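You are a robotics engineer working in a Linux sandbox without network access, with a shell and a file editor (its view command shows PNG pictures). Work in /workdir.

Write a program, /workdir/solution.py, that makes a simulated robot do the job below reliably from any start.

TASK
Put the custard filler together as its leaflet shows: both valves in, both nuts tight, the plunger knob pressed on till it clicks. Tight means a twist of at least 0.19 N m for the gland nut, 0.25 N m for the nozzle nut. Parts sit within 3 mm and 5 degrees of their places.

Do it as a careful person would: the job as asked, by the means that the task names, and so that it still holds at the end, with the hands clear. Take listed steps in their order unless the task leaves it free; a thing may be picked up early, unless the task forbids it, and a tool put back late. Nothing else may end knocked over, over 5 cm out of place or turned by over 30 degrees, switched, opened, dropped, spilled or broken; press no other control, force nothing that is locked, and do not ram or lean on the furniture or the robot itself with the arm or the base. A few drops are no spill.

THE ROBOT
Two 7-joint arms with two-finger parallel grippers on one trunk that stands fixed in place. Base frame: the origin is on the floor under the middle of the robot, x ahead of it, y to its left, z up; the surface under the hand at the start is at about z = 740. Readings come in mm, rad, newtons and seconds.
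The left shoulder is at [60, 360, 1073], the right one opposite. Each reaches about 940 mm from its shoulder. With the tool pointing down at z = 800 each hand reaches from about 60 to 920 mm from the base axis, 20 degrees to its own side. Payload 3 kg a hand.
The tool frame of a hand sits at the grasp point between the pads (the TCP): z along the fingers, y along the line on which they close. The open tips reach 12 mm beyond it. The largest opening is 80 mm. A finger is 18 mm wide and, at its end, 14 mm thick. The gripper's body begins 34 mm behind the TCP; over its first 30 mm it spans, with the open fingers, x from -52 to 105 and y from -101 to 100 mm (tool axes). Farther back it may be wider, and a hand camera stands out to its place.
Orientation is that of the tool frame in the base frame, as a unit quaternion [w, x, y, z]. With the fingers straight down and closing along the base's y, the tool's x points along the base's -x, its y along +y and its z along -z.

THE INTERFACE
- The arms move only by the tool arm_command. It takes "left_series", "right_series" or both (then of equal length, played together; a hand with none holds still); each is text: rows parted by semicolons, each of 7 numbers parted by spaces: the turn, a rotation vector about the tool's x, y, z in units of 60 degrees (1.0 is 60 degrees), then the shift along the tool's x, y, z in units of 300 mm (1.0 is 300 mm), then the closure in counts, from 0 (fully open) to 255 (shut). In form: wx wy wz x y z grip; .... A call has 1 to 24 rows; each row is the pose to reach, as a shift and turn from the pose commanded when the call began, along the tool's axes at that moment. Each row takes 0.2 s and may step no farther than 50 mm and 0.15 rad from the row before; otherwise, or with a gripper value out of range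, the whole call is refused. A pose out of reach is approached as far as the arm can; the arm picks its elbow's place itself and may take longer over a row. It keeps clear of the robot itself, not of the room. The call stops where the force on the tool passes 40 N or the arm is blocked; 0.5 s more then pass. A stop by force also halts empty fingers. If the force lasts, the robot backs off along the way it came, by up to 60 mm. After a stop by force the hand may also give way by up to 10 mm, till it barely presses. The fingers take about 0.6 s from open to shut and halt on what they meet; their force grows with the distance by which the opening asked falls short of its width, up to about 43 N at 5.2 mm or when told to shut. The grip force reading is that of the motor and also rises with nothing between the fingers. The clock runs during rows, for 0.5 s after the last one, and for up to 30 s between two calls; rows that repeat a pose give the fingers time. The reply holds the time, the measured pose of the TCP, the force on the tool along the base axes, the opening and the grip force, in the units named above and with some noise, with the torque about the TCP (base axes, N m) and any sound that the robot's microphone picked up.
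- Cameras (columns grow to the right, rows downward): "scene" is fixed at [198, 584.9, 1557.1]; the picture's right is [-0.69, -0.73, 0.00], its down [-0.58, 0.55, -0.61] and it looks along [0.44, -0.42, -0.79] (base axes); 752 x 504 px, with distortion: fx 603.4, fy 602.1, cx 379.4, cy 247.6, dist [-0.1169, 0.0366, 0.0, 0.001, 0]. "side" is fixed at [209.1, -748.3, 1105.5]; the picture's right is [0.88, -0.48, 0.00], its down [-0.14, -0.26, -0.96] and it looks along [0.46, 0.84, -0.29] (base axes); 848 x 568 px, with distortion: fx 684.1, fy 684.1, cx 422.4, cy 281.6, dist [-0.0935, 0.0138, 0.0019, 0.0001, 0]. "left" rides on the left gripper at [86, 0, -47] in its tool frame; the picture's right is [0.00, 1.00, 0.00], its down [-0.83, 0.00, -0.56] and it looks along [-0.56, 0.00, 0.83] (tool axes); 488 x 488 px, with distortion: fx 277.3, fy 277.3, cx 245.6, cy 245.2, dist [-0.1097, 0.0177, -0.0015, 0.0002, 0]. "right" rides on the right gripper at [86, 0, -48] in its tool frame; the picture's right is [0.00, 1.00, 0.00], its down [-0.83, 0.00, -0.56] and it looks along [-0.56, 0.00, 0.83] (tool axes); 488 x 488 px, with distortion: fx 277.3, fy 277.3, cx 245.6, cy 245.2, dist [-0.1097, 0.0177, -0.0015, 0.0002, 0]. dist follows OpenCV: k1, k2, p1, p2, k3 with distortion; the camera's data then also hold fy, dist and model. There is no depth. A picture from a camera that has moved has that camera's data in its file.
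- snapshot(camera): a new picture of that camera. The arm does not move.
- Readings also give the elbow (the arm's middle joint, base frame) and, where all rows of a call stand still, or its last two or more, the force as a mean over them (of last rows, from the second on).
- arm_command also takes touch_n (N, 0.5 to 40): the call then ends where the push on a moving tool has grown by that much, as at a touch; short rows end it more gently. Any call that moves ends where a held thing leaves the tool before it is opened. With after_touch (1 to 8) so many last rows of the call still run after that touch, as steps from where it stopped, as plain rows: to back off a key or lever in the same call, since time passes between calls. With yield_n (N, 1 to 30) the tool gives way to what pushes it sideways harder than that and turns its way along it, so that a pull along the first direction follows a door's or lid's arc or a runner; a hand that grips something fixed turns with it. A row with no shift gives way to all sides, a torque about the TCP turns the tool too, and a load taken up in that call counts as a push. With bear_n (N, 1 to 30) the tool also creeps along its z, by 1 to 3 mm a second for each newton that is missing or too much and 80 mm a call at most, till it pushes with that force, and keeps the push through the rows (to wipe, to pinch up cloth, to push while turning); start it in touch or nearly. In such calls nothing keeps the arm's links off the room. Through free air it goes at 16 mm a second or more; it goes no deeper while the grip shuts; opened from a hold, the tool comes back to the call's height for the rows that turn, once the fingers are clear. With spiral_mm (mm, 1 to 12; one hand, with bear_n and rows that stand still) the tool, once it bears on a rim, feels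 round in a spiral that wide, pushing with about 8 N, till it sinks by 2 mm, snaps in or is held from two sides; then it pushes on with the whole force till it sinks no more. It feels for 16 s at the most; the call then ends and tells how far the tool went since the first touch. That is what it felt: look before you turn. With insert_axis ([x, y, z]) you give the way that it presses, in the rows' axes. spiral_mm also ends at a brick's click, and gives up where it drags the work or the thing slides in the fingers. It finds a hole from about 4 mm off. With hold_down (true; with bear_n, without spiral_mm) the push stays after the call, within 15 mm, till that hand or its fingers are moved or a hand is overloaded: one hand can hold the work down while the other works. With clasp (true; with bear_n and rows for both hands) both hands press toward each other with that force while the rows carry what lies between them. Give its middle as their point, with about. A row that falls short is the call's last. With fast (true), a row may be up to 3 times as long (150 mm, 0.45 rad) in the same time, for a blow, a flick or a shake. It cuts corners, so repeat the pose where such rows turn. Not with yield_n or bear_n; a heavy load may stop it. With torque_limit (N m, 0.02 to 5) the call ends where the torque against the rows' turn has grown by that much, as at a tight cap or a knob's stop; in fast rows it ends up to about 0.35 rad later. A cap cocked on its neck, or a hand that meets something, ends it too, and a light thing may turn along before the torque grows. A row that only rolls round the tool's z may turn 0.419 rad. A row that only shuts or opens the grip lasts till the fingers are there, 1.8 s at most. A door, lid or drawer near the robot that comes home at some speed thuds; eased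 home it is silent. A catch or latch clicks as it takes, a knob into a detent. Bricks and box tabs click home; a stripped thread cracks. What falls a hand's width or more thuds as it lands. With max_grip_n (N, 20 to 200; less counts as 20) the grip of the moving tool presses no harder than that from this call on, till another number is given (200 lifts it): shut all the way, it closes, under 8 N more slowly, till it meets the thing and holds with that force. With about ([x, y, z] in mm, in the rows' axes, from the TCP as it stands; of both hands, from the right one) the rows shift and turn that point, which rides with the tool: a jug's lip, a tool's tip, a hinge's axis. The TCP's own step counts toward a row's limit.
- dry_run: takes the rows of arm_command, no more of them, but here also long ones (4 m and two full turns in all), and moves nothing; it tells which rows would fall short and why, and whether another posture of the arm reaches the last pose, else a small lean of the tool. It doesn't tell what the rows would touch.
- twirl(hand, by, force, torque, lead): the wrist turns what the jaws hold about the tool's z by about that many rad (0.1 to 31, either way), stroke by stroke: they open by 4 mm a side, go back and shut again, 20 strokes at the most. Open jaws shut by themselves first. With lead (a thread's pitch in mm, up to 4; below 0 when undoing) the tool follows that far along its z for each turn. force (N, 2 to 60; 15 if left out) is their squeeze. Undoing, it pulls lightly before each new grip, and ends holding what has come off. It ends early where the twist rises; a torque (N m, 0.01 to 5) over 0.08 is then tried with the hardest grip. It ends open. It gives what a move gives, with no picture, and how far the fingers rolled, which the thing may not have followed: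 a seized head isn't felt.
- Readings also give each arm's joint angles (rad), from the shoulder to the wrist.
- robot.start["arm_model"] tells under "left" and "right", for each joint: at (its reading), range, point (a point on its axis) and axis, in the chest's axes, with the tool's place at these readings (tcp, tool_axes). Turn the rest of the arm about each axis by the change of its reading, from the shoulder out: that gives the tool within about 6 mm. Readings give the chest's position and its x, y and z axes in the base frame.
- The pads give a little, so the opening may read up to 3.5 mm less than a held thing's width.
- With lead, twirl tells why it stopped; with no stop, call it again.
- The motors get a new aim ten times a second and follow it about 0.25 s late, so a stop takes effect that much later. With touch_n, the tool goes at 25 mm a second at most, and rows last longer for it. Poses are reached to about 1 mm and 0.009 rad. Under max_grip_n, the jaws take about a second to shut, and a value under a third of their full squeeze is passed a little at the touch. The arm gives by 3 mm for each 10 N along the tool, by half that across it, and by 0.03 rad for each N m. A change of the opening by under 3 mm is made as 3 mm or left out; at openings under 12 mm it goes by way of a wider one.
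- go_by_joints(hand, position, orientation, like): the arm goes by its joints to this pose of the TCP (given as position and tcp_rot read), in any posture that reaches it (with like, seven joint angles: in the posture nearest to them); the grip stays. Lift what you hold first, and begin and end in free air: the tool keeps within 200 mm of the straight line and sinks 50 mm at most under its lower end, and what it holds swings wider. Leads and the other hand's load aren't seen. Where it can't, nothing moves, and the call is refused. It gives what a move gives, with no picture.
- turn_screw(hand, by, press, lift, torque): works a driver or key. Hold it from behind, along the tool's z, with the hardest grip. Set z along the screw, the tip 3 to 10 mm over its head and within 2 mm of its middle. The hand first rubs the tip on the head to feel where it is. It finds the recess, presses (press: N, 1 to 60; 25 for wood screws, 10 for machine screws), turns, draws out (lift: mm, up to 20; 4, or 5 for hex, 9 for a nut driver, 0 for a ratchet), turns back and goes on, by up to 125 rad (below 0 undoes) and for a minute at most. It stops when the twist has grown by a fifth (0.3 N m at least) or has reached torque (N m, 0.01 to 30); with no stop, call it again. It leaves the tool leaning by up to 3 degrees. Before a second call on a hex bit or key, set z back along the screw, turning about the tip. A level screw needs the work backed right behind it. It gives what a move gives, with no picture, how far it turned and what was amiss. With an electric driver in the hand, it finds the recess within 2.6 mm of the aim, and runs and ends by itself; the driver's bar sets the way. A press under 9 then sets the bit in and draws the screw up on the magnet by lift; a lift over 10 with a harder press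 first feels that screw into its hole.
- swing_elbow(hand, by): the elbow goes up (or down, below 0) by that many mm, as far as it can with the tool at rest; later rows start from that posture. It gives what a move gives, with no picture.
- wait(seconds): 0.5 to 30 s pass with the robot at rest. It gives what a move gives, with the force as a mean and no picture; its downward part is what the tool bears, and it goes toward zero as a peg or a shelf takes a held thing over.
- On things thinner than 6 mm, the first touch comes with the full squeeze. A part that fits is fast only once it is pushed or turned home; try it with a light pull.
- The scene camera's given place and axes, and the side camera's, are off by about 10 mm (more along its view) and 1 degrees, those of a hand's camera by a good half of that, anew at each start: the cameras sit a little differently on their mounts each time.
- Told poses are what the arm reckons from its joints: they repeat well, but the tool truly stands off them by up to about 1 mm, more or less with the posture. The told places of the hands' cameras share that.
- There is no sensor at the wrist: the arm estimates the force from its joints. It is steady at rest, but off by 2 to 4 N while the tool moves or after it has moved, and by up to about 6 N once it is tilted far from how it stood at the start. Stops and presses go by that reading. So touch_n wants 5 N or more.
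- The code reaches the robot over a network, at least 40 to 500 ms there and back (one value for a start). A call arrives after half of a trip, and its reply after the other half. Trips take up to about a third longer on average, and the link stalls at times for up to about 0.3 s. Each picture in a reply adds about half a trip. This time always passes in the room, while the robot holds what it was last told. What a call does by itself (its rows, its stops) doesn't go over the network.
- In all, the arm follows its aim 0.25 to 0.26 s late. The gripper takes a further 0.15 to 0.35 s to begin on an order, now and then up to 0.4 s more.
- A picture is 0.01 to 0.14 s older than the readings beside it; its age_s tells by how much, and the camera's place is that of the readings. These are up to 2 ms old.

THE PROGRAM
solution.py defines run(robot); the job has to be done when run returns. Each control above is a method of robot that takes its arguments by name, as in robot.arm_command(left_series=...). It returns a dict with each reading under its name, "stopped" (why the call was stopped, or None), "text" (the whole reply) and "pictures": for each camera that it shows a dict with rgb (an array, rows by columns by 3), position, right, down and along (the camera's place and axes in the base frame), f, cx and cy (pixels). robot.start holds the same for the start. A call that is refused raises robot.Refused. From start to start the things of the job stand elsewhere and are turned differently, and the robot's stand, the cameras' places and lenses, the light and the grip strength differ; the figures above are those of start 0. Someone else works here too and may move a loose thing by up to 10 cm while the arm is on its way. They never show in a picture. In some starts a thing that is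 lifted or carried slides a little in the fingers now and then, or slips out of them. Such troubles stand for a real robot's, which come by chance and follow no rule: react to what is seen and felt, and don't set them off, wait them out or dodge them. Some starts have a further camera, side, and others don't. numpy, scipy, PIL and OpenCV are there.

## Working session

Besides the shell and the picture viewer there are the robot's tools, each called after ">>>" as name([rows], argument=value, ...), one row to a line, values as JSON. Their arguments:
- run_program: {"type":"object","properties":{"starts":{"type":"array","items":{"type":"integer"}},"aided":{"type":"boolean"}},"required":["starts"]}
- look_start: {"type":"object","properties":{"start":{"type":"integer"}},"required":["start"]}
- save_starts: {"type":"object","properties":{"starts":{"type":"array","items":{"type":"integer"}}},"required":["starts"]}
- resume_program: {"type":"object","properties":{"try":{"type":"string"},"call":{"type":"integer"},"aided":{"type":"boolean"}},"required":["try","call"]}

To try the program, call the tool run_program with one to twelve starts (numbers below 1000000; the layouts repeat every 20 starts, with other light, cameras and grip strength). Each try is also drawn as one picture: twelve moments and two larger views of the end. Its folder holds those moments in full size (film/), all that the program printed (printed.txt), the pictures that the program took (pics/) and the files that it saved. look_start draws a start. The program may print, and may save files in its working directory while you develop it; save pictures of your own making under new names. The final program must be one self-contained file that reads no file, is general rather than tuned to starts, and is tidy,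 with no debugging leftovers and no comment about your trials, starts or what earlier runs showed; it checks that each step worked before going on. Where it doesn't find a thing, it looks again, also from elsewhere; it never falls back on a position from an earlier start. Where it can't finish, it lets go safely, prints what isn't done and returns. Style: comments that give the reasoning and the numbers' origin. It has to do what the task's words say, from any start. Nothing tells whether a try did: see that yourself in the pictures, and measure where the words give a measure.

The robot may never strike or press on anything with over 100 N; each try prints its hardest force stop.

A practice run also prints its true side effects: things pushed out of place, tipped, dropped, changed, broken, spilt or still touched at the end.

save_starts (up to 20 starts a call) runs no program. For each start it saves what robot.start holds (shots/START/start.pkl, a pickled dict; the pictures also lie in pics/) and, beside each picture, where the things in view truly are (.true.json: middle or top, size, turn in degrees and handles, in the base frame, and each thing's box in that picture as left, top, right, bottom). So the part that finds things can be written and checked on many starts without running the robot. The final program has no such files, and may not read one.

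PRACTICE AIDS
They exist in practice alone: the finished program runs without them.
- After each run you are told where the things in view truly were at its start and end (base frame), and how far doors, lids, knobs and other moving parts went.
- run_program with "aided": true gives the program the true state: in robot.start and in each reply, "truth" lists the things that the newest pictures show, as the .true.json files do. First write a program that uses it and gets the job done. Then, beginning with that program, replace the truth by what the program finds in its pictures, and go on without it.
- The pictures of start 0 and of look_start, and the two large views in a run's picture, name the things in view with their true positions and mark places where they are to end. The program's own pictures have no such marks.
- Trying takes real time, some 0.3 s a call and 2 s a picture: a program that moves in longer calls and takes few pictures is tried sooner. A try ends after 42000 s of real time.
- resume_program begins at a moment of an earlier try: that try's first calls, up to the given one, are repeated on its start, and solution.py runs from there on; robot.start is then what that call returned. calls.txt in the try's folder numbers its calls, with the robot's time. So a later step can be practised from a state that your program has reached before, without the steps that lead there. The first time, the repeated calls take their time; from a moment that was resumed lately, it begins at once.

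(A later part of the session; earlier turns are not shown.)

```bash
cd /workdir && cat src/60_job.py
```

```text
# ---------------------------------------------------------------- the job

INLET, BARREL, OUTLET = -82.0, 0.0, 82.0  # along the base
THREAD_LEAD = 2.0

# A part goes in at a port. Heights are those of its foot above the table: rest is where it stops
# under a light push, and home where it ends. It may be let go from drops mm above its rest.
Step = collections.namedtuple("Step", "shape port rest home drops finish twist", defaults=((0,), None, None))
STEPS = (
    Step(VALVE, INLET, 48.3, 48.3, (0, 3, 6, 9), "press"),
    Step(VALVE, OUTLET, 48.3, 48.3, (0, 3, 6, 9), "press"),
    Step(NOZZLE, OUTLET, 63.6, 63.6),
    Step(NOZZLE_NUT, OUTLET, 66.5, 60.5, (0, 3, 6, 9), "screw", 0.25),
    Step(PLUNGER, BARREL, 48.3, 48.3, (0, 4, 8)),
    Step(GLAND_NUT, BARREL, 107.4, 101.5, (0, 3), "screw", 0.19),
    Step(COLLAR, BARREL, 118.5, 118.5, (0, 3, 6)),
    Step(KNOB, BARREL, 134.7, 133.7, (0,), "press"),
    Step(HOPPER, INLET, 49.7, 49.7),
    Step(LID, INLET, 174.5, 174.5))

# Camera places (x, y to the arm's side), headings (to that side) and pitches that cover the table.
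SURVEY = ((560, 500, -90, -25), (720, 400, -150, -25), (600, 280, -90, -25), (690, 90, -130, -25),
          (480, 100, -40, -20), (480, 330, 0, -10))
SURVEY_HEIGHT = 1100.0  # the fingertips then pass over the leaflet, the tallest thing
CAMERA_PLACE, CAMERA_LOOK = np.array([86, 0, -47.0]), unit([-0.563, 0, 0.826])  # in the tool frame
ATTEMPTS = 12


def lookout(place, distance, heading, pitch):
    """The tool pose at which the camera looks at a place from a distance."""
    axes = tool_axes(heading, pitch)
    return pose(place - axes @ (CAMERA_PLACE + distance * CAMERA_LOOK), axes)


def believable(thing, views=6):
    """Whether a match is good enough. Bright steel mirrors the table and never matches as well as paint."""
    return thing.match > (0.45 if thing.shape in (NOZZLE, PLUNGER) else 0.55) * views / (views + 0.3)


def apart(one, other, at=(0, 0, 0)):
    """The distance between two poses at a point of theirs, and the angle between their z axes."""
    return np.linalg.norm(carry(one, at) - carry(other, at)), math.acos(min(1, one[:3, 2] @ other[:3, 2]))


class Job:
    def __init__(self, robot):
        self.rig, self.scene = Rig(robot), None
        self.arms = self.rig.arms
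        self.done = []

    # ---- getting about

    def travel(self, arm, goal, descend=True):
        """Go up, across at the lowest height that is safe, and down to the goal (or stay up there)."""
        for other in self.arms:
            if other is not arm and not other.parked:
                self.park(other)
        self.cross(arm, goal, descend)
        arm.parked = False

    def park(self, arm):
        self.cross(arm, pose((470, 540 * arm.sign, 1070), tool_axes(0)))
        arm.parked = True

    def cross(self, arm, goal, descend=True):
        start = arm.pose
        for height in np.arange(max(start[2, 3], goal[2, 3]), 1160, 10):
            first, last = (shifted(frame, UP * (height - frame[2, 3])) for frame in (start, goal))
            across = arm.line(first, last, 40, arm.swing(last))
            if self.scene is None or self.scene.passable(arm, np.array([first, *across])):
                break
        else:
            raise Trouble("there is no clear way")
        if height > start[2, 3] + 1:
            arm.sweep(arm.line(start, first, 20))
        arm.sweep(across)
        if descend and height > goal[2, 3] + 1:
            arm.sweep(arm.line(last, goal, 20))

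    # ---- looking

    def survey(self):
        views = []
        for arm in self.arms:
            for x, y, heading, pitch in SURVEY:
                place = np.array([x, y * arm.sign, SURVEY_HEIGHT])
                with contextlib.suppress(Trouble):
                    self.travel(arm, lookout(place, 0, heading * arm.sign * DEG, pitch * DEG))
                views.append(arm.look())
        return views

    def look_round(self, arm, place, distance):
        """Up to three views of a place, from well apart and from above all that may stand there."""
        frames = np.array([lookout(place, distance + back, heading * DEG, pitch * DEG) for back in (0, 50)
                           for heading in range(0, 360, 15) for pitch in (3, -12, -25)])
        gaps = self.scene.gaps(frames, arm.boxes(), self.scene.obstacles(place, np.inf))
        costs = self.scene.strain(arm, frames) + np.where((gaps > 25) & (frames[:, 2, 3] > TABLE + 195), 0, np.inf)
        costs += (frames[:, 2, 3] - TABLE) / 100
        views = []
        while len(views) < 3 and np.isfinite(costs.min()):
            frame = frames[costs.argmin()]
            between = np.abs(wrap(tool_angles(frames)[:, 0] - tool_angles(frame)[0]))
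            costs += np.where(between < 25 * DEG, np.inf, 3 * ramp(between, 110 * DEG, 25 * DEG))
            with contextlib.suppress(Trouble):
                self.travel(arm, frame)
                views.append(arm.look())
        return views

    def take_stock(self):
        """Find everything. The base, seen from all round, also tells how the cameras sit."""
        cameras = [arm.camera for arm in self.arms]
        for _ in range(3):
            for camera in cameras:
                camera.mount = np.eye(4)
            views = self.survey()
            self.scene = Scene(views, cameras)
            for arm in reversed(self.arms):
                views += self.look_round(arm, self.scene.base.middle, 235)
            self.scene = Scene(views, cameras)
            if believable(self.scene.base):
                break
        else:
            raise Trouble("the filler's base was not found")
        # Plain colours first: once known, they no longer pass for the harder, grey parts.
        for shape in (LID, KNOB, NOZZLE_NUT, COLLAR, VALVE, VALVE, HOPPER, GLAND_NUT, PLUNGER, NOZZLE):
            part = search(shape, views, self.scene.things(), self.scene.area)
            part.lost = not believable(part)
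            self.scene.parts.append(part)

    def find_again(self, thing):
        """Look for a thing round its last place, then all over the table."""
        scene, place = self.scene, np.r_[thing.middle[:2], TABLE + 20]
        thing.lost, views = True, []
        for arm in sorted(self.arms, key=lambda arm: arm.parked - arm.sign * place[1] / 150):
            if len(views) < 2 and not arm.load:
                views += self.look_round(arm, place, 270)
        for reach in (200, np.inf):
            if thing is scene.base:
                found = find_base(views, [t for t in scene.things() if t not in scene.mounted])
            else:
                area = np.maximum(scene.area, 0.6 * scene.top) * (np.linalg.norm(PLAN - place * (1, 1, 0), axis=2) < reach)
                found = search(thing.shape, views, scene.things(), area, (0, 10, 21, 48))
            if believable(found, min(len(views), 6)):
                scene.move(thing, found.pose)
                thing.lost = False
                return
            views += self.survey() if reach < np.inf else []
        raise Trouble(f"the {thing.shape.name} is nowhere to be seen")

    def follow(self, thing, view):
        """Fit a resting thing afresh in a new picture; it is lost if the picture does not bear it out."""
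        others = self.scene.things(thing)
        if view.share(thing, others) < 0.25:
            return
        found = Thing(thing.shape, thing.pose)
        shifts = np.array(list(itertools.product(range(-6, 7), range(-6, 7), [0])))
        match = likeness(found, [view], others, shifts) - 0.01 * np.linalg.norm(shifts, axis=1)
        found.pose = shifted(found.pose, shifts[match.argmax()])
        slack = (3, 3, 0.05, 0.0005, 0.0005, 0.05) if thing is self.scene.base else (3, 3, 0.1, 0.003, 0.003, 0.003)
        refine(found, [view], others, slack, (5, 3, 2, 2))
        found.match = likeness(found, [view], others)[0]
        if not believable(found, view.share(found, others)):
            thing.lost = True
            raise Trouble(f"the {thing.shape.name} is not where it was")
        self.scene.move(thing, found.pose)

    def follow_load(self, arm, view):
        """Fit the pose of the part in the fingers, which may have slid or turned between the pads."""
        part, others, axes = arm.load, self.scene.things(arm.load), arm.pose[:3, :3]
        pivot = UP * within(arm.held, PAD_MIDDLE)[2]
        steady = Thing(part.shape, part.pose)
        refine(steady, [view], others, (0.2, 0.1, 0.1, 0.002, 0.004, 0.002), (3, 2, 2), axes, pivot)
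        guesses = []
        shifts = np.array(list(itertools.product(range(-6, 7, 2), [0], range(-6, 15, 2)))) @ axes.T
        for tilt in np.arange(-20, 21, 5) * DEG:
            guess = Thing(part.shape, arm.pose @ pose(PAD_MIDDLE, turn((0, tilt, 0))) @ pose(-PAD_MIDDLE) @ arm.held)
            match = likeness(guess, [view], others, shifts)
            guesses.append((match.max(), shifted(guess.pose, shifts[match.argmax()])))
        slid = [Thing(part.shape, frame) for _, frame in sorted(guesses, key=lambda guess: -guess[0])[:2]]
        for guess in slid:
            refine(guess, [view], others, (3, 0.1, 3, 0.002, 0.1, 0.002), (5, 3, 2, 2), axes, pivot)
        for guess in (steady, *slid):
            guess.match = likeness(guess, [view], others)[0]
        # One picture tells depth poorly, so a slide is believed only if it fits clearly better.
        best = max(steady, *slid, key=lambda guess: guess.match + 0.04 * (guess is steady))
        part.pose, part.match, arm.held = best.pose, best.match, inverse(arm.pose) @ best.pose

    # ---- handling

    def seat(self, step, height):
        return self.scene.base.pose @ pose((step.port, 0, height))

    def pick(self, part, plan):
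        arm, planned = plan.arm, part.pose
        self.travel(arm, shifted(plan.frame, UP * 85), descend=False)
        arm.set_opening(plan.opening)
        for lift in (35, 0):
            self.follow(part, arm.look())
            if apart(part.pose, planned, part.shape.middle)[0] > 4:
                raise Trouble(f"the {part.shape.name} has shifted")
            goal = part.pose @ inverse(planned) @ plan.frame
            if arm.creep(shifted(goal, UP * max(lift, 6)), 5.0):
                raise Trouble("the hand touched something on its way down")
        arm.settle(shifted(goal, UP * 6))
        if arm.creep(goal, 1.5):
            arm.rise(1.5)
        arm.opening = 0
        arm.play([arm.pose] * 3)
        if not -5 < arm.width - plan.grasp.width < 2:
            width, part.lost = arm.width, True
            arm.set_opening(plan.opening)
            raise Trouble(f"the fingers closed to {width:.0f} mm on the {part.shape.name}")
        # The pads centre the part between them and set its axis in their plane.
        held = inverse(arm.pose) @ goal @ inverse(plan.grasp.pose)
        arm.held = shifted(inverse(plan.grasp.pose), (held[:3, 3] - inverse(plan.grasp.pose)[:3, 3]) * (1, 0, 1))
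        arm.load, arm.load_width = part, arm.width

    def aim(self, arm, target, drops=(0,)):
        """The best pose for the load at a target, given how it sits in the fingers, and the drop."""
        site, tool = Site(self.scene, arm, arm.load, target, drops), inverse(arm.held)
        cost, frame, drop = site.best(tool, arm.load_width + RELEASE_PLAY + 1, site.strains([tool])[0])
        return None if frame is None else (frame @ arm.held, drop)

    def let_go(self, arm, push):
        """Take the push off first, or the arm would spring down as the fingers open."""
        if push > 4:
            arm.rise((push - 2) / STIFFNESS)
        part = arm.load
        arm.set_opening(arm.load_width + RELEASE_PLAY + 1)
        arm.rise(max(55, part.pose[2, 3] + part.shape.height + 30 - arm.pose[2, 3]))

    def insert(self, arm, step, target, drop):
        """Line the load up over its port, lower it until it rests, and let go."""
        scene, part = self.scene, arm.load
        target = inverse(scene.base.pose) @ target
        entry = scene.obstacles(self.seat(step, 0)[:3, 3], 25, part)[:, 2].max() - TABLE - step.rest

        def tool(lift):
            return scene.base.pose @ shifted(target, UP * lift) @ inverse(arm.held)

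        self.travel(arm, tool(entry + 35), descend=False)
        planned = tool(0)
        for lift in (entry + 12, entry + 3):
            view = arm.look()
            self.follow(scene.base, view)
            self.follow_load(arm, view)
            shift, tilt = apart(tool(0), planned)
            if shift > 4 or tilt > 4 * DEG:
                raise Trouble(f"the {part.shape.name} is not held as planned")
            if arm.creep(tool(lift), 4.0):
                raise Trouble(f"the {part.shape.name} touched something above its place")
        arm.settle(tool(entry + 3))
        push = arm.bear(entry + 3 - (drop or -3), 16 if part.shape in (VALVE, HOPPER) else 10)
        short = part.pose[2, 3] - TABLE - step.rest - drop
        if short > (17 - drop if part.shape is VALVE else 2.5):
            arm.rise(entry + 15 - short - drop)
            raise Trouble(f"the {part.shape.name} stopped {short:.0f} mm short")
        self.let_go(arm, push)
        part.pose = self.seat(step, step.rest)
        scene.mounted.append(part)

    def set_down(self, arm, target):
        part = arm.load
        self.travel(arm, shifted(target, UP * 40) @ inverse(arm.held), descend=False)
        self.follow_load(arm, arm.look())
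        if not arm.creep(shifted(target, UP * 5) @ inverse(arm.held), 4.0):
            self.let_go(arm, arm.bear(8, 7, 1.0))
            part.lost = True

    def press(self, part, step):
        """Push a part home with the shut fingertips."""
        tools = []
        for lean in LEANS[np.abs(LEANS) < 35 * DEG]:
            axes = tool_axes(0, lean)
            tools.append(pose(UP * part.shape.height - axes @ (9 * np.sign(lean), 0, 12.1), axes))
        options = []
        for arm in self.arms:
            site = Site(self.scene, arm, part, self.seat(step, step.home))
            for rank, (tool, strains) in enumerate(zip(tools, site.strains(tools))):
                cost, frame, _ = site.best(tool, 0, strains)
                options.append((cost + 0.3 * rank + arm.parked, arm, frame))
        _, arm, frame = min(options, key=lambda option: option[0])
        if frame is None:
            raise Trouble(f"the {part.shape.name} is out of reach")
        frame = inverse(self.scene.base.pose) @ frame
        self.travel(arm, shifted(self.scene.base.pose @ frame, UP * 45), descend=False)
        self.follow(self.scene.base, arm.look())
        arm.set_opening(0)
        frame = self.scene.base.pose @ frame
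        arm.creep(shifted(frame, UP * 8), 4.0)
        push = arm.bear(arm.pose[2, 3] - frame[2, 3] + 14, 30, 1.0)
        short = arm.pose[2, 3] - frame[2, 3]
        self.note("pressed", push, short)
        arm.rise(60)
        if short > 2:
            raise Trouble(f"the {part.shape.name} stands {short:.0f} mm proud")

    def screw(self, nut, step):
        """Turn a nut down in strokes, until the twist stops the hand."""
        plan = plan_strokes(self.scene, self.arms, nut, self.seat(step, step.home))
        if plan is None:
            raise Trouble(f"there is no room to turn the {nut.shape.name}")
        arm, way, first, span = plan
        opening, travel = way.width + RELEASE_PLAY, step.rest - step.home
        turned = 0.0

        def tool(angle):
            height = step.home + max(0, travel - THREAD_LEAD * turned / (2 * math.pi))
            return self.seat(step, height) @ pose(axes=turn(UP * angle)) @ way.pose

        def arc(angle):
            return np.linspace(0, angle, max(2, math.ceil(abs(angle) / 0.12)) + 1)[1:]

        self.travel(arm, shifted(tool(first), UP * 60), descend=False)
        arm.set_opening(opening)
        self.follow(self.scene.base, arm.look())
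        if arm.creep(tool(first)):
            raise Trouble("the hand touched something on its way down")
        arm.settle(tool(first))
        tight = 0
        while tight < 2 and turned < 2 * math.pi * (travel / THREAD_LEAD + 1):
            arm.opening = 0
            arm.play([arm.pose] * 2)
            before = arm.pose
            centre = (before @ inverse(way.pose))[:3, 3]
            rows = [shifted(spun(before, centre, -k), -UP * (0.7 + THREAD_LEAD * k / (2 * math.pi))) for k in arc(span)]
            stop = arm.play(rows, torque_limit=0.45)
            angle = -rotvec(arm.pose[:3, :3] @ before[:3, :3].T)[2]
            turned += angle
            arm.play([arm.pose] * 3)
            twist = arm.read("torque")[2]
            arm.set_opening(opening)
            twist -= arm.read("torque")[2]
            self.note("stroke", round(turned / DEG), round(angle / DEG), stop, round(twist, 2))
            tight = tight + 1 if stop and twist > step.twist else 0
            arm.play([tool(first - angle + k) for k in arc(angle)] + [tool(first)])
        arm.rise(70)

    def note(self, *words):
        pass

    # ---- the steps

    def plan(self, part, step):
        """A grasp that takes a part to its seat, or else to a place on the table from which one does."""
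        seat = self.seat(step, step.rest)
        plan = plan_transfer(self.scene, self.arms, part, seat, step.drops)
        if plan:
            return plan, None
        for rest in self.resting_places(part):
            plan = plan_transfer(self.scene, self.arms, part, rest)
            with self.scene.supposing(part, rest):
                if plan and plan_transfer(self.scene, self.arms, part, seat, step.drops):
                    return plan, rest
        raise Trouble(f"no grasp takes the {part.shape.name} to its place")

    def resting_places(self, part):
        for spot in self.scene.free_spots(np.array([580, 0.3 * part.middle[1]])):
            for tilt in (0, LYING.get(part.shape, 0)):
                for heading in (0, 90, -90, 45, -45) if tilt else (0,):
                    axes = turn(UP * heading * DEG) @ turn([0, tilt * DEG, 0])
                    yield pose(spot - (axes @ part.shape.middle) * (1, 1, 0) - UP * (part.shape.hull @ axes[2]).min(), axes)

    def advance(self, part, step):
        """Do the next thing that a step needs. Returns whether the step is done."""
        scene = self.scene
        if scene.base.lost:
            self.find_again(scene.base)
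        if part in scene.mounted:
            if step.finish:
                getattr(self, step.finish)(part, step)
            part.pose = self.seat(step, step.home)
            return True
        arm = next((arm for arm in self.arms if arm.load), None)
        if arm is None:
            if part.lost:
                self.find_again(part)
            plan, rest = self.plan(part, step)
            self.pick(part, plan)
            arm = plan.arm
        else:
            rest = None
        aim = None if rest is not None else self.aim(arm, self.seat(step, step.rest), step.drops)
        if aim:
            self.insert(arm, step, *aim)
            return False
        for rest in self.resting_places(part) if rest is None else [rest]:
            aim = self.aim(arm, rest)
            if aim:
                self.set_down(arm, aim[0])
                return False
        raise Trouble(f"there is nowhere to put the {part.shape.name}")

    def assemble(self):
        self.take_stock()
        for step in STEPS:
            # Of the two valves, each port takes the one on its own side.
            side = self.seat(step, 0)[1, 3] - self.scene.base.pose[1, 3]
            part = max((p for p in self.scene.parts if p.shape is step.shape and p not in self.scene.mounted),
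                       key=lambda p: side * p.middle[1])
            for _ in range(ATTEMPTS):
                try:
                    if self.advance(part, step):
                        break
                except Trouble as trouble:
                    print(f"Trying again: {trouble}.")
            else:
                raise Trouble(f"the {step.shape.name} could not be fitted")
            self.done.append(step)


def run(robot):
    job = Job(robot)
    try:
        job.assemble()
    except Trouble as trouble:
        print(f"Not finished: {trouble}.")
    for arm in job.arms:
        job.park(arm)
```

```bash
cd /workdir && cat src/10_geometry.py src/20_shapes.py
```

```text
import collections
import contextlib
import functools
import itertools
import math

import cv2
import numpy as np
from scipy.spatial import cKDTree
from scipy.spatial.transform import Rotation

# Lengths are in mm, forces in N and angles in rad. A pose is a 4 x 4 matrix.
DEG = math.pi / 180
UP = np.array([0.0, 0.0, 1.0])
TABLE = 740.0
FINGERS_DOWN = np.diag([-1.0, 1.0, -1.0])


def unit(v):
    v = np.asarray(v, float)
    return v / np.maximum(np.linalg.norm(v, axis=-1, keepdims=True), 1e-12)


def ramp(value, low, high):
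    return np.clip((value - low) / (high - low), 0, 1)


def turn(rotvec):
    return Rotation.from_rotvec(np.asarray(rotvec, float)).as_matrix()


def rotvec(matrix):
    return Rotation.from_matrix(matrix).as_rotvec()


def pose(place=(0, 0, 0), axes=np.eye(3)):
    out = np.eye(4)
    out[:3, :3], out[:3, 3] = axes, place
    return out


def inverse(frame):
    return pose(-frame[:3, 3] @ frame[:3, :3], frame[:3, :3].T)


def carry(frame, points):
    """Points given in a frame, as seen from outside it."""
    return np.asarray(points, float) @ frame[:3, :3].T + frame[:3, 3]


def within(frame, points):
    """Points given outside a frame, as seen from inside it."""
    return (np.asarray(points, float) - frame[:3, 3]) @ frame[:3, :3]


def shifted(frame, by):
    return pose(by) @ frame


def spun(frame, centre, angle):
    """The frame turned about the vertical through centre."""
    return pose(centre, turn(UP * angle)) @ pose(-np.asarray(centre)) @ frame


def tool_axes(heading, pitch=0.0, roll=0.0):
    """Heading is the way the hand's camera looks; pitch > 0 swings the fingers that way."""
    return Rotation.from_euler("ZYX", [heading, -pitch, roll]).as_matrix() @ FINGERS_DOWN


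def tool_angles(frame):
    return Rotation.from_matrix(frame[..., :3, :3] @ FINGERS_DOWN).as_euler("ZYX") * [1, -1, 1]


def wrap(angle):
    return (angle + math.pi) % (2 * math.pi) - math.pi


# ---------------------------------------------------------------- shapes

def box(x, y, z):
    return np.array([x, y, z], float).T


def box_blocks(bounds, points, eye):
    """Which points the box (lowest and highest corner) hides from the eye."""
    with np.errstate(divide="ignore", invalid="ignore"):
        along = (bounds[:, None] - points) / (eye - points)
    near, far = along.min(0).max(1), along.max(0).min(1)
    return (near < far) & (far > 0) & (near < 1)


class Piece:
    """A profile of (radius, height) points, swept round an upright axis or round a rectangle.

    The profile runs outward along the underside, up the outside and inward over the top. A point
    may name the paint that holds from there on.
    """

    def __init__(self, *profile, at=(0, 0), core=(0, 0)):
        self.profile = np.array([p[:2] for p in profile], float)
        self.at, self.core = np.r_[at, 0.0], np.r_[core, 0.0]
        self.round = not self.core.any()
        paints = list(itertools.accumulate((p[2:] for p in profile), lambda old, new: new or old))
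        steps = np.diff(self.profile, axis=0)
        self.lengths = np.linalg.norm(steps, axis=1)
        self.normals = unit(steps)[:, ::-1] * [1, -1]
        bends = wrap(np.diff(np.arctan2(steps[:, 1], steps[:, 0])))
        rings, skin, self.paints = [], [], []
        for k, bend in enumerate(bends):
            places, out = self.ring(*self.profile[k + 1])
            faces = [out * n[0] + UP * n[1] for n in self.normals[k:k + 2]]
            # A change of paint always shows as a line; a sharp corner does in most light.
            line = 1.0 if paints[k] != paints[k + 1] else 0.5 * (bend > 40 * DEG)
            rings.append(np.c_[places, np.cross(UP, out), faces[0], faces[1], np.tile([bend > 0, line], (len(out), 1))])
        for k, normal in enumerate(self.normals):
            for share in np.linspace(0, 1, 2 * math.ceil(self.lengths[k] / 5) + 1)[1::2]:
                places, out = self.ring(*(self.profile[k] + share * steps[k]), spacing=4)
                skin.append(np.c_[places, out * normal[0] + UP * normal[1]])
                self.paints += [paints[k][0]] * len(out)
        for x, y in itertools.product(*(np.arange(-half, half, 10) + 5 for half in core)):
            skin.append(np.r_[self.at + (x, y, self.profile[-1, 1]), UP])
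            self.paints.append(paints[-1][0])
        self.rings, self.skin = np.vstack(rings), np.vstack(skin)

    def ring(self, radius, height, spacing=2.0):
        """Points round the piece at one point of its profile, and the way outward at each."""
        count = 4 * max(3, math.ceil(radius * math.pi / 2 / spacing))
        angles = (np.arange(count) + 0.5) * 2 * math.pi / count
        out = np.c_[np.cos(angles), np.sin(angles), 0 * angles]
        cores = np.sign(out) * self.core
        for axis, side in itertools.product((0, 1), (-1, 1)):
            run = np.arange(-self.core[1 - axis], self.core[1 - axis], 2 * spacing)[1:, None]
            way = side * np.eye(3)[axis]
            cores = np.vstack([cores, way * self.core + run * np.eye(3)[1 - axis]])
            out = np.vstack([out, way + 0 * run])
        return self.at + cores + radius * out + UP * height, out

    def edges(self, eye):
        """Rows of (point, tangent, outward normal, weight) for the edges that face the eye."""
        points, tangents, before, after = np.split(self.rings[:, :12], 4, axis=1)
        convex, line = self.rings[:, 12:].T
        seen = [((eye - points) * face).sum(1) > 0 for face in (before, after)]
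        weights = np.where(seen[0] != seen[1], convex, line * seen[0])
        rows = [np.c_[points, tangents, unit(before + after), weights][weights > 0]]
        if self.round:
            x, y, z = eye - self.at
            for k, ((nr, nz), length) in enumerate(zip(self.normals, self.lengths)):
                (r0, z0), (r1, z1) = self.profile[k:k + 2]
                grazing = nr * r0 + nz * (z0 - z), nr * math.hypot(x, y)
                if length < 2 or abs(grazing[0]) >= grazing[1]:
                    continue
                share = np.linspace(0, 1, 2 * int(length / 2) + 1)[1::2, None]
                for side in (-1, 1):
                    angle = math.atan2(y, x) + side * math.acos(grazing[0] / grazing[1])
                    out = np.array([math.cos(angle), math.sin(angle), 0])
                    step = out * (r1 - r0) + UP * (z1 - z0)
                    start = np.r_[self.at + out * r0 + UP * z0, step / length, out * nr + UP * nz, 1]
                    rows.append(start + share * np.r_[step, np.zeros(7)])
        return np.vstack(rows)

    def blocks(self, points, eye):
        """Which points this piece hides from the eye."""
        points, eye = points - self.at, eye - self.at
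        radius, height = self.profile.T
        if not self.round:
            half = self.core[:2] + 0.7 * radius.max() - 0.5  # a box just inside the round corners
            bounds = np.array([[*-half, height.min()], [*half, height.max() - 0.5]])
            return box_blocks(bounds, points, eye)
        # Each stretch of the profile is a cone: solve where the line of sight cuts it.
        way = eye - points
        rise = np.where(np.abs(np.diff(height)) < 0.01, 0.01, np.diff(height))
        slope = np.diff(radius) / rise
        r, dr = radius[:-1] + slope * (points[:, 2:] - height[:-1]), slope * way[:, 2:]
        a = (way[:, :2] ** 2).sum(1, keepdims=True) - dr * dr + 1e-9
        b = (points[:, :2] * way[:, :2]).sum(1, keepdims=True) - r * dr
        square = b * b - a * ((points[:, :2] ** 2).sum(1, keepdims=True) - r * r)
        along = (-b + np.sqrt(np.abs(square)) * np.array([-1, 1])[:, None, None]) / a
        share = (points[:, 2:] + along * way[:, 2:] - height[:-1]) / rise
        return ((square > 0) & (along > 0) & (along < 1) & (share >= 0) & (share <= 1)).any((0, 2))


class Shape:
    """A rigid thing made of pieces, with its origin under its middle and z up."""

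    def __init__(self, name, *pieces):
        self.name, self.pieces = name, pieces
        self.skin = np.vstack([p.skin for p in pieces])
        self.paints = np.concatenate([p.paints for p in pieces])
        self.profile = pieces[0].profile
        self.hull = np.vstack([p.rings[:, :3] for p in pieces] + [self.skin[:, :3]])
        self.cloud = self.hull[np.unique(self.hull // 3, axis=0, return_index=True)[1]]  # thinned to 3 mm
        self.height = self.hull[:, 2].max()
        self.middle = UP * self.height / 2
        self.size = np.linalg.norm(self.hull - self.middle, axis=1).max()

    def blocks(self, points, eye):
        return np.any([p.blocks(points, eye) for p in self.pieces], axis=0)

    def edges(self, eye):
        rows = np.vstack([p.edges(eye) for p in self.pieces])
        return rows[~self.blocks(rows[:, :3] + 0.15 * rows[:, 6:9], eye)]


def port(x, top):
    return Piece((0, 48.3, "steel"), (18, 48.3), (18, top), (14.8, top), (14.0, top - 3.5, "bore"), (13.7, 48.5),
                 (4.4, 48.5, "black"), (0, 48.5), at=(x, 0))


BASE = Shape(
    "base",
    Piece((0, 0, "green"), (16.5, 0), (21.4, 9.8), (21.4, 16.5), (20.2, 19.9), (17.4, 21), (0, 21), core=(100.5, 37)),
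    Piece((0, 21, "red"), (0.3, 21), (0.3, 21.1), (0, 21.1), at=(0, -44), core=(29.2, 7.5)),
    Piece((0, 21, "steel"), (1, 21), (1, 48), (0, 48.3), core=(107.2, 25.2)),
    port(-82, 70), port(0, 113), port(82, 70))
VALVE = Shape("valve", Piece(
    (0, 0, "red"), (9.9, 0), (12.35, 2.5), (12.35, 6.8), (5.75, 8.6), (5.75, 32.8), (4.8, 33.8), (0, 33.8)))
NOZZLE = Shape("nozzle", Piece(
    (0, 0, "steel"), (11.5, 0), (12, 6.8), (17.5, 6.8), (17.5, 9.4), (11.7, 9.4), (11.7, 25), (9.9, 32), (4.3, 48),
    (2.7, 77.8), (0, 77.8)))
NOZZLE_NUT = Shape("nozzle nut", Piece(
    (12.3, 14, "blue"), (19, 14), (19, 0), (23.2, 0), (23.2, 16.7), (12.3, 16.7), (12.3, 14), (13, 14)))
PLUNGER = Shape("plunger", Piece(
    (0, 0, "white"), (11, 0), (12.9, 3), (12.9, 8.2, "black"), (12.9, 11.9, "white"), (12.9, 18.3),
    (5.85, 18.3, "steel"), (5.85, 99), (4.9, 99.9), (0, 99.9)))
GLAND_NUT = Shape("gland nut", Piece(
    (6.3, 14, "black"), (19, 14), (19, 0), (23.1, 0), (23.1, 17), (6.3, 17), (6.3, 14), (7, 14)))
COLLAR = Shape("collar", Piece(
    (6.4, 7.5, "yellow"), (6.4, 0), (12.3, 0), (12.3, 14.9), (6.4, 14.9), (6.4, 7.5)))
KNOB = Shape("knob", Piece(
    (0, 0, "red"), (11.1, 0), (11.1, 13), (20.1, 16.5), (21.55, 21), (21.55, 25), (20.2, 29), (13.4, 32), (0, 33)))
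HOPPER = Shape("hopper", Piece(
    (0, 0, "white"), (23.4, 0), (23.4, 18.9), (28.9, 32.8), (28.9, 132), (26.1, 132, "bore"), (26.1, 35), (0, 30)))
LID = Shape("lid", Piece(
    (0, 0, "green"), (23, 0), (23.5, 7.6), (29.45, 7.6), (29.45, 10.2), (27.5, 11), (9.65, 11), (9.65, 27.6),
    (8.5, 28.5), (0, 28.5)))
BOARD = Shape("board", Piece((0, 0, "wood"), (12, 0), (12, 10), (0, 10), core=(128, 128)))
BOARD_HALF = 140
TALL_RING = Shape("ring", Piece((14, 0, "wood"), (22, 0), (22, 20), (14, 20), (14, 0)))
LOW_RING = Shape("ring", Piece((14, 0, "wood"), (21, 0), (21, 5), (14, 5), (14, 0)))
LEAFLET = Shape("leaflet", Piece((0, 0, "white"), (1, 0), (1, 2), (0, 2), at=(0, 148.5), core=(209, 147.5)))
LEAFLET_LEAN = 62 * DEG
```

```bash
cd /workdir && cat src/30_vision.py src/35_search.py
```

```text
# ---------------------------------------------------------------- pictures

def hand_boxes(width, margin=0.0):
    """The gripper as boxes in its tool frame: body, connector, camera, its stalk, and the fingers."""
    boxes = [box((-17.8, 17.8), (-101, 101), (-100, -34.4)), box((-52.3, -18), (-19, 19), (-100, -44)),
             box((73, 110), (-19, 19), (-85, -45)), box((18, 85), (-15, 15), (-105, -70))]
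    boxes = [bounds + [[-margin], [margin]] for bounds in boxes]
    for side in (-1, 1):
        for half, thick, z in ((9, 14.5, (-9, 12.1)), (10.5, 20, (-20, -9)), (10.5, 26, (-35, -20))):
            boxes.append(box((-half, half), sorted(side * (width / 2 + np.array([0, thick]))), z))
    return np.array(boxes)


def corners(boxes, count=2):
    """The corners of some boxes, or a lattice of count points a side in each."""
    low, high = np.reshape(boxes, (-1, 2, 1, 3)).swapaxes(0, 1)
    return (low + (high - low) * np.indices([count] * 3).reshape(3, -1).T / (count - 1)).reshape(-1, 3)


class Camera:
    """How a hand's camera truly sits on its mount, as a correction to its told pose."""

    def __init__(self):
        self.mount = np.eye(4)


class View:
    def __init__(self, camera, picture, tool, width):
        self.camera, self.tool, self.width = camera, tool, width
        axes = Rotation.from_matrix(np.column_stack([picture[k] for k in ("right", "down", "along")]))
        self.told = pose(picture["position"], axes.as_matrix())
        self.focal = np.array([picture["f"], picture.get("fy", picture["f"])])
        self.centre = np.array([picture["cx"], picture["cy"]])
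        self.lens = picture.get("dist", [0] * 5)
        self.rgb = np.asarray(picture["rgb"])
        self.image = cv2.GaussianBlur(self.rgb.astype(np.float32), (0, 0), 0.7)
        self.fingers = hand_boxes(width)[[0, 4, 5, 6, 7, 8, 9]]
        self.planes = {}

    @property
    def pose(self):
        return self.told @ self.camera.mount

    @property
    def eye(self):
        return self.pose[:3, 3]

    def paints(self):
        """For each paint a picture of how well the pixels match it, from 0 to 1.

        Colours are logarithms of ratios, measured from the wood in the same picture, which takes
        out cast and exposure. As (red/green, blue/green), grey then lies at (-0.25, 0.33), green at
        (-0.63, 0.25), blue at (-0.6, 0.73), red at (0.65, 0.15) and yellow at (0, -0.6).
        """
        logs = np.log(self.image + 4)
        colour = np.dstack([logs[..., 0] - logs[..., 1], logs[..., 2] - logs[..., 1], logs.mean(2)])
        a, b = colour[::4, ::4, 0], colour[::4, ::4, 1]
        wood = colour[::4, ::4][(a - b > 0.42) & (a > 0.1) & (a < 0.5) & (b < -0.15) & (b > -0.6)]
        usual = np.tile(np.float32([0.28, -0.35, 4.4]), (200, 1))  # counts only where no wood shows
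        a, b, light = cv2.split(colour - np.median(np.vstack([wood, usual]), axis=0))
        green = ramp(a, -0.36, -0.5) * ramp(b, 0.52, 0.42)
        blue = ramp(a, -0.3, -0.42) * ramp(b, 0.46, 0.6)
        pale = (1.9 * b - 1.5 * a) * (1 - green) * (1 - blue)  # 0 on wood, 1 on grey
        grey, wood = ramp(pale, 0.3, 0.65), ramp(np.hypot(a, b), 0.28, 0.14)
        return {"red": ramp(a, 0.2, 0.42) * ramp(b, -0.4, -0.2), "green": green, "blue": blue,
                "yellow": ramp(b, -0.18, -0.36) * ramp(a, 0.3, 0.15), "bore": grey, "steel": ramp(pale, 0.1, 0.55),
                "white": grey * ramp(light, -0.5, 0.0), "black": grey * ramp(light, 0.1, -0.35),
                "wood": wood, "wood light": wood * light}

    def grain(self):
        """Edge strength (0 to 1) with the edge's direction as a doubled angle, in two channels."""
        dx, dy = (cv2.Sobel(self.image, cv2.CV_32F, k, 1 - k, scale=1 / 8) for k in (1, 0))
        field = np.dstack([(dx * dx - dy * dy).sum(2), (2 * dx * dy).sum(2)])
        field /= (self.image.mean(2, keepdims=True) + 20) / 100
        return field / (np.linalg.norm(field, axis=2, keepdims=True) + 6 ** 2)

    def soft_grain(self):
        return cv2.GaussianBlur(self.grain, (0, 0), 1.0)

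    def clear(self):
        """A picture that is 0 on the hand itself and at the border, and 1 elsewhere."""
        mask = np.zeros(self.rgb.shape[:2], np.float32)
        mask[3:-3, 3:-3] = 1
        for bounds in self.fingers:
            outline = self.project(carry(self.tool, corners(bounds, 5)))
            cv2.fillConvexPoly(mask, cv2.convexHull(outline.astype(np.int32)), 0)
        return cv2.erode(mask, np.ones((7, 7)))

    def project(self, points):
        local = within(self.pose, points)
        x, y = np.moveaxis(local[..., :2] / np.maximum(local[..., 2:], 1e-3), -1, 0).clip(-1.6, 1.6)
        k1, k2, p1, p2, k3 = self.lens
        r = x * x + y * y
        scale = 1 + r * (k1 + r * (k2 + r * k3))
        bent = x * scale + 2 * p1 * x * y + p2 * (r + 2 * x * x), y * scale + 2 * p2 * x * y + p1 * (r + 2 * y * y)
        return np.stack(bent, -1) * self.focal + self.centre

    def slopes(self, points):
        """How the pixel of each point moves for each mm along the base's axes."""
        return (self.project(points[:, None] + 0.1 * np.eye(3)) - self.project(points)[:, None]) * 10

    def shows(self, points, others=()):
        """Which points lie in the picture, clear of the fingers and of the other things."""
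        pixels = self.project(points)
        free = ((pixels > 4) & (pixels < np.array(self.rgb.shape[1::-1]) - 5)).all(1)
        local, eye = within(self.tool, points), within(self.tool, self.eye)
        for bounds in self.fingers:
            free &= ~box_blocks(bounds, local, eye)
        sight = unit(points - self.eye)
        for other in others:
            behind = free & (np.linalg.norm(np.cross(other.middle - self.eye, sight), axis=1) < other.shape.size)
            if behind.any():
                free[behind] = ~other.shape.blocks(within(other.pose, points[behind]), within(other.pose, self.eye))
        return free

    def share(self, thing, others=()):
        """How much of a thing's near side the picture shows."""
        skin = thing.shape.skin[::len(thing.shape.skin) // 250 + 1]
        spots, eye = skin[:, :3] + 0.3 * skin[:, 3:], within(thing.pose, self.eye)
        near = ((unit(eye - spots) * skin[:, 3:]).sum(1) > 0.3) & ~thing.shape.blocks(spots, eye)
        return self.shows(carry(thing.pose, spots[near]), others).sum() / max(1, near.sum())

    def edges(self, thing, others=()):
        """A thing's edges as seen here: points, pixels, outward normals in the picture, weights."""
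        rows = thing.shape.edges(within(thing.pose, self.eye))
        rows = rows[self.shows(carry(thing.pose, rows[:, :3] + 0.15 * rows[:, 6:9]), others)]
        points = carry(thing.pose, rows[:, :3])
        pixels = self.project(points)
        along, out = (self.project(carry(thing.pose, rows[:, :3] + 0.1 * rows[:, k:k + 3])) - pixels for k in (3, 6))
        normals = unit(along)[:, ::-1] * [1, -1]
        normals *= np.where((normals * out).sum(1) < 0, -1, 1)[:, None]
        length = np.linalg.norm(along, axis=1) * 10 * np.linalg.norm(points - self.eye, axis=1) / self.focal[0]
        return points, pixels, normals, rows[:, 9] * np.minimum(length, 1)

    def offsets(self, pixels, normals, reach):
        """How far along its normal the nearest strong edge lies from each pixel, and how sure that is."""
        steps = np.arange(-reach - 1, reach + 1.1, 0.5)
        line = pixels[:, None] + normals[:, None] * steps[:, None]
        aside = normals[:, None, ::-1] * [1, -1]
        colours = sum(sample(self.image, line + k * aside, cv2.INTER_CUBIC) for k in (-1, 0, 1)) / 3
        slope = np.linalg.norm(colours[:, 2:] - colours[:, :-2], axis=2)
        slope /= np.sqrt(colours[:, 1:-1].mean(2) + 20) / 10  # edges in shadow count alike
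        low, mid, high = slope[:, :-2], slope[:, 1:-1], slope[:, 2:]
        merit = ((mid >= low) & (mid > high)) * np.sqrt(mid) * np.exp(-0.5 * (steps[2:-2] / (0.8 * reach)) ** 2)
        best = np.arange(len(pixels)), merit.argmax(1)
        low, mid, high = low[best], mid[best], high[best]
        offsets = steps[2:-2][best[1]] + 0.25 * (low - high) / np.minimum(low - 2 * mid + high, -1e-6)
        sure = (merit[best] > 0) * np.clip((mid - 2.5) / 8, 0, 1)
        return np.where(sure > 0, offsets, 0), sure


def sample(image, pixels, method=cv2.INTER_LINEAR):
    return cv2.remap(image, pixels.astype(np.float32), None, method, borderMode=cv2.BORDER_REPLICATE)


class Thing:
    def __init__(self, shape, frame):
        self.shape, self.pose = shape, frame
        self.match, self.lost = 0.0, False

    @property
    def middle(self):
        return carry(self.pose, self.shape.middle)

    @property
    def axis(self):
        return self.pose[:3, 2]


FREE = (20, 20, 20, 1, 1, 1)
STANDING = (20, 20, 0.5, 0.002, 0.002, 1)


def refine(thing, views, others=(), slack=FREE, reaches=(3, 2, 2), axes=np.eye(3), pivot=None, cameras=()):
    """Move a thing until its edges lie on those in the pictures (robust Gauss-Newton).

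    slack tells how far it is likely to be off, along and about the given axes through the pivot.
    The mounts of the given cameras are fitted along with it.
    """
    start = thing.pose
    pivot = thing.shape.middle if pivot is None else pivot
    # The mounts are off by about 6 mm and 0.6 degrees, says the robot's description.
    stiffness = 1 / np.r_[slack, np.tile([5, 5, 10, 0.01, 0.01, 0.01], len(cameras))] ** 2
    for reach in reaches:
        centre = carry(thing.pose, pivot)
        slopes, misses, weights = [np.zeros((0, len(stiffness)))], [[]], [[]]
        for view in views:
            points, pixels, normals, weight = view.edges(thing, others)
            if len(points) < 5:
                continue
            miss, sure = view.offsets(pixels, normals, reach)
            pull = (view.slopes(points) * normals[:, None]).sum(2)
            slope = np.zeros((len(points), len(stiffness)))
            slope[:, :6] = np.c_[pull @ axes, np.cross(points - centre, pull) @ axes]
            if view.camera in cameras:
                k, own = 6 + 6 * cameras.index(view.camera), view.pose[:3, :3]
                slope[:, k:k + 6] = -np.c_[pull @ own, np.cross(points - view.eye, pull) @ own]
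            slopes.append(slope), misses.append(miss), weights.append(weight * sure)
        slope, miss, weight = np.vstack(slopes), np.concatenate(misses), np.concatenate(weights)
        gone = np.r_[(centre - carry(start, pivot)) @ axes, rotvec(thing.pose[:3, :3] @ start[:3, :3].T) @ axes]
        for camera in cameras:
            gone = np.r_[gone, camera.mount[:3, 3], rotvec(camera.mount[:3, :3])]
        step = np.zeros(len(stiffness))
        for scale in (0.6, 0.4, 0.3, 0.25):
            trust = weight / (1 + ((miss - slope @ step) / (scale * reach)) ** 2)
            step = np.linalg.solve((slope.T * trust) @ slope + np.diag(stiffness),
                                   slope.T @ (trust * miss) - stiffness * gone)
        thing.pose = pose(centre + axes @ step[:3], turn(axes @ step[3:6])) @ pose(-centre) @ thing.pose
        for camera, change in zip(cameras, step[6:].reshape(-1, 6)):
            camera.mount = camera.mount @ pose(change[:3], turn(change[3:]))


# ---------------------------------------------------------------- finding things

CELL = 4.0
PLAN = np.stack(np.meshgrid(np.arange(240, 1200, CELL), np.arange(-840, 840, CELL), 0, indexing="ij"), -1)[:, :, 0]


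def disc(radius):
    return cv2.getStructuringElement(cv2.MORPH_ELLIPSE, (2 * round(radius / CELL) + 1,) * 2)


def plan_map(views, paint, height):
    """The views laid over each other on a level plane: how much of a paint shows at each place."""
    total, count = 0, 0.3
    for view in views:
        key = height, view.camera.mount.tobytes()
        if key not in view.planes:
            view.planes[key] = view.project(PLAN + UP * (TABLE + height)).astype(np.float32)
        seen = sample(view.clear, view.planes[key])
        total, count = total + seen * sample(view.paints[paint], view.planes[key]), count + seen
    return total / count


def sweep(patches, span):
    """Match a pattern of (map, x range, y range, weight) patches at all places and headings.

    Returns the best match and its heading for each cell of the plan.
    """
    half = np.abs([patch[1:3] for patch in patches]).max() * 1.42 // CELL + 1
    cells = np.stack(np.mgrid[-half:half + 1, -half:half + 1], -1) * CELL
    headings = np.arange(0, span, 3 * DEG)
    layers = {id(patch[0]): patch[0] for patch in patches}
    matches = []
    for heading in headings:
        x, y = np.moveaxis(cells @ turn(UP * heading)[:2, :2], -1, 0)
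        kernels = dict.fromkeys(layers, 0)
        for layer, (x0, x1), (y0, y1), weight in patches:
            inside = (x > x0) & (x < x1) & (y > y0) & (y < y1)
            kernels[id(layer)] += weight * inside / inside.sum()
        matches.append(sum(cv2.filter2D(layers[k], -1, kernels[k], borderType=cv2.BORDER_CONSTANT) for k in layers))
    return np.max(matches, axis=0), headings[np.argmax(matches, axis=0)]


def peaks(match, apart, count):
    """The cells of the highest peaks of a map, so many mm apart at least."""
    match = match.copy()
    for _ in range(count):
        cell = np.unravel_index(match.argmax(), match.shape)
        yield cell
        match[np.linalg.norm(PLAN - PLAN[cell], axis=2) < apart] = -np.inf


def roundness(layer, size):
    """How far a map falls off to all sides of each cell, so that spots count and ridges do not."""
    smooth = cv2.GaussianBlur(layer, (0, 0), size)
    xx, xy, yy = (cv2.Sobel(smooth, -1, k, 2 - k, scale=size ** 2 / 4) for k in (2, 1, 0))
    return -(xx + yy) / 2 - np.hypot((xx - yy) / 2, xy)


def standing(shape, cell, headings):
    return Thing(shape, pose(PLAN[cell] + UP * TABLE, turn(UP * headings[cell])))


def likeness(thing, views, others=(), shifts=np.zeros((1, 3))):
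    """How well the pictures show the thing, from 0 to 1, for each of some shifts of it.

    Half of it is edges where the shape has them, half the right paints, ending at its outline.
    """
    shape, total, count = thing.shape, np.zeros(len(shifts)), 0.3
    pick = slice(None, None, len(shape.skin) // 250 + 1)
    skin, paints = shape.skin[pick], shape.paints[pick]
    for view in views:
        def moved(points, pixels):
            return pixels[:, None] + shifts @ view.slopes(points)

        points, pixels, normals, weights = view.edges(thing, others)
        if len(points) < 15:
            continue
        eye, local = within(thing.pose, view.eye), within(thing.pose, points)
        # An edge is part of the outline if the line of sight just outside it never meets the thing.
        slopes = view.slopes(points)
        outside = local + 0.5 * unit((slopes * normals[:, None]).sum(2)) @ thing.pose[:3, :3]
        outline = weights * ~(shape.blocks(outside, eye) | shape.blocks(outside, 2 * outside - eye))
        length = max(outline.sum(), 0.3 * weights.sum())
        at = moved(points, pixels)
        grain = sample(view.soft_grain if len(shifts) > 1 else view.grain, at)
        x, y = normals.T
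        support = (x * x - y * y)[:, None] * grain[..., 0] + (2 * x * y)[:, None] * grain[..., 1]
        edges = 0.3 + (weights + outline) @ (support - 0.3) / (1.5 * length + 0.5 * weights.sum())
        spots = skin[:, :3] + 0.3 * skin[:, 3:]
        facing = (unit(eye - spots) * skin[:, 3:]).sum(1)
        facing[shape.blocks(spots, eye)] = 0
        spots = carry(thing.pose, spots)
        share = view.shows(spots[facing > 0.3], others).mean() if (facing > 0.3).any() else 0
        facing[~view.shows(spots, others)] = 0
        if (facing > 0.3).sum() < 3:
            continue
        painted = 0
        for paint in np.unique(paints[facing > 0.3]):
            those = (paints == paint) & (facing > 0.3)
            painted += facing[those] @ sample(view.paints[paint], moved(spots[those], view.project(spots[those])))
        beyond = sample(view.paints[shape.paints[0]], at + 3 * normals[:, None])
        painted = painted / facing[facing > 0.3].sum() - 0.5 * outline @ beyond / length
        total += share * (edges + painted) / 2
        count += share
    return total / count


def best_views(views, place, count, others=()):
    """The views that show a place largest and most freely."""
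    around = place + corners(box(*[(-15, 15)] * 3))
    merits = [view.shows(around, others).mean() ** 2 / np.linalg.norm(view.eye - place) for view in views]
    return [views[k] for k in np.argsort(merits)[::-1][:count] if merits[k] > 0]


def rests(shape, place, tilt):
    """Poses of a part at rest on the table at one tilt, with its thickest part over a place."""
    thick = UP * shape.profile[shape.profile[:, 0] > 0.95 * shape.profile[:, 0].max(), 1].mean()
    count = max(1, round(math.sin(tilt * DEG) * max(12, 0.7 * shape.size)))
    for heading in np.arange(count) * 2 * math.pi / count:
        axes = turn(UP * heading) @ turn([0, tilt * DEG, 0])
        foot = place - axes @ thick
        yield pose([foot[0], foot[1], TABLE - (shape.hull @ axes[2]).min()], axes)


def overlaps(thing, others):
    """Whether a guess stands inside something that is already known."""
    for other in others:
        if other.shape is LEAFLET:
            x, y, z = within(other.pose, carry(thing.pose, thing.shape.hull)).T
            inside = ((np.abs(x) < 212) & (z < -1)).mean() > 0.03
        else:
            gap = np.linalg.norm(other.shape.skin[:, :3] - within(other.pose, thing.middle), axis=1).min()
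            inside = other.shape.paints[0] != "wood" and (gap < 4 or np.linalg.norm(other.middle - thing.middle) < 15)
        if inside:
            return True
    return False


def search(shape, views, others, area=True, levels=(0, 10), enough=0.62):
    """Look for a part, standing or lying, within an area of the plan. Returns the best guess."""
    radius = shape.profile[:, 0].max()
    layers = [plan_map(views, shape.paints[0], level + 7) for level in levels]
    if shape is HOPPER:  # from above, it shows mostly its dark inside
        layers.append((plan_map(views, "bore", levels[0] + 75) + plan_map(views, "bore", levels[0] + 135)) / 2)
    blobs = np.max([roundness(layer, 0.75 * radius / CELL) for layer in layers], axis=0) * area
    for other in others:
        if other.shape is LEAFLET:
            x, y, z = np.moveaxis(within(other.pose, PLAN + UP * TABLE), -1, 0)
            blobs[(np.abs(x) < 235) & (z < 8)] = 0
        elif other.shape.paints[0] != "wood" and (other.shape is not BASE or max(levels) < 20):
            low = carry(other.pose, other.shape.hull)
            outline = (low[low[:, 2] < TABLE + 40, :2] - PLAN[0, 0, :2])[:, ::-1] / CELL
            if len(outline):
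                cv2.fillConvexPoly(blobs, cv2.convexHull(outline.round().astype(np.int32)), 0)
    seeds = [PLAN[cell] for cell in peaks(blobs, 25, 8) if blobs[cell] > max(0.01, 0.2 * blobs.max())]
    steps = np.linspace(-1, 1, 11) * max(10, 0.7 * radius)
    shifts = np.array(list(itertools.product(steps, steps, levels)))
    best = Thing(shape, np.eye(4))
    for tilt in (0, *RESTING_TILTS[shape]):
        guesses = []
        for seed in seeds:
            near = best_views(views, seed + UP * (TABLE + 20), 3, others)
            for frame in rests(shape, seed, tilt):
                match = likeness(Thing(shape, frame), near, others, shifts)
                guesses.append((match.max(), shifted(frame, shifts[match.argmax()])))
        for _, frame in sorted(guesses, key=lambda guess: -guess[0])[:3]:
            thing = Thing(shape, frame)
            near = best_views(views, thing.middle, 6, others)
            refine(thing, near, others, (8, 8, 4, 0.2, 0.2, 0.2), (5, 4, 3, 3, 2, 2))
            thing.match = likeness(thing, near, others)[0]
            if thing.match > best.match and not overlaps(thing, others):
                best = thing
        if best.match > enough and best.axis[2] > 0.99:
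            break
    return best


# Degrees from upright at which a part may rest: on its side, on its head, or against an edge.
RESTING_TILTS = {VALVE: (104,), NOZZLE: (98, 80), NOZZLE_NUT: (22, 90, 180), PLUNGER: (95, 80), COLLAR: (30, 90),
                 GLAND_NUT: (22, 90, 180), KNOB: (22, 60, 130, 180), HOPPER: (90,), LID: (22, 135, 180)}
LYING = {VALVE: 104, NOZZLE: 98, PLUNGER: 94.5, HOPPER: 90}


def find_base(views, others=(), cameras=()):
    """The green plate beside the steel block gives the base's place, the red label its heading."""
    green, red = (plan_map(views, paint, 21) for paint in ("green", "red"))
    match, headings = sweep([(green, (-115, 115), (34, 56), 1), (green, (-115, 115), (-56, -34), 1),
                             (green, (-135, 135), (64, 80), -1), (green, (-135, 135), (-80, -64), -1),
                             (green, (128, 144), (-56, 56), -0.5), (green, (-144, -128), (-56, 56), -0.5),
                             (red, (-28, 28), (-51, -37), 1)], 2 * math.pi)
    base = standing(BASE, next(peaks(match, 1, 1)), headings)
    refine(base, views, others, (20, 20, 2, 0.002, 0.002, 1), (14, 12, 10, 8, 6, 5, 4, 3, 2, 2), cameras=cameras)
    base.match = likeness(base, best_views(views, base.middle, 6), others)[0]
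    return base


def find_leaflet(views, others):
    """The leaflet shows as a white strip, 420 mm long, that rises out of the wood."""
    white, wood = plan_map(views, "white", 3), plan_map(views, "wood", 3)
    match, headings = sweep([(white, (-205, 205), (2, 26), 1), (wood, (-205, 205), (-26, -4), 1),
                             (white, (-250, -218), (0, 20), -0.4), (white, (218, 250), (0, 20), -0.4)], 2 * math.pi)
    guesses = []
    for cell in peaks(match, 60, 6):
        leaflet = standing(LEAFLET, cell, headings)
        leaflet.pose = leaflet.pose @ pose(axes=turn([LEAFLET_LEAN, 0, 0]))
        refine(leaflet, views, others, STANDING, (8, 5, 3, 2), pivot=np.zeros(3))
        leaflet.match = likeness(leaflet, views, others)[0]
        guesses.append(leaflet)
    return max(guesses, key=lambda thing: thing.match)


def find_boards(views, others):
    """The two boards are lighter than the table. Each has a ring, 70 to 75 mm off both middle lines."""
    wood = plan_map(views, "wood", 10)
    light = plan_map(views, "wood light", 10) / (wood + 0.05)
    patches = []
    for side, (near, far, weight) in itertools.product((-1, 1), ((124, 139, 1), (141, 154, -1))):
        band = sorted((side * near, side * far))
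        patches += [(light, (-125, 125), band, weight), (light, band, (-125, 125), weight)]
    match, headings = sweep(patches, math.pi / 2)
    found = []
    for cell in peaks(match * (cv2.blur(wood, (65, 65)) > 0.6), 270, 2):
        board = standing(BOARD, cell, headings)
        near = best_views(views, board.middle, 6)
        refine(board, near, others, STANDING, (5, 3, 2))
        rings = [Thing(shape, board.pose @ pose(axes=turn(UP * quarter * math.pi / 2)) @ pose((x, 70, 10)))
                 for shape, x in ((TALL_RING, 75), (LOW_RING, 70)) for quarter in range(4)]
        found += [board, max(rings, key=lambda ring: likeness(ring, near, others)[0])]
    return found


def find_table(views):
    """Two maps: where the table's top is, and where something larger than any part covers it."""
    wood = np.maximum(plan_map(views, "wood", 5), plan_map(views, "wood", 25))
    bare = cv2.morphologyEx(np.uint8(wood > 0.6), cv2.MORPH_OPEN, disc(12))
    outlines = cv2.findContours(bare, cv2.RETR_EXTERNAL, cv2.CHAIN_APPROX_SIMPLE)[0]
    top = cv2.fillConvexPoly(np.zeros_like(bare), cv2.convexHull(max(outlines, key=cv2.contourArea)), 1)
    return top, cv2.dilate(cv2.morphologyEx(np.uint8(wood < 0.4), cv2.MORPH_OPEN, disc(36)), disc(12))
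```

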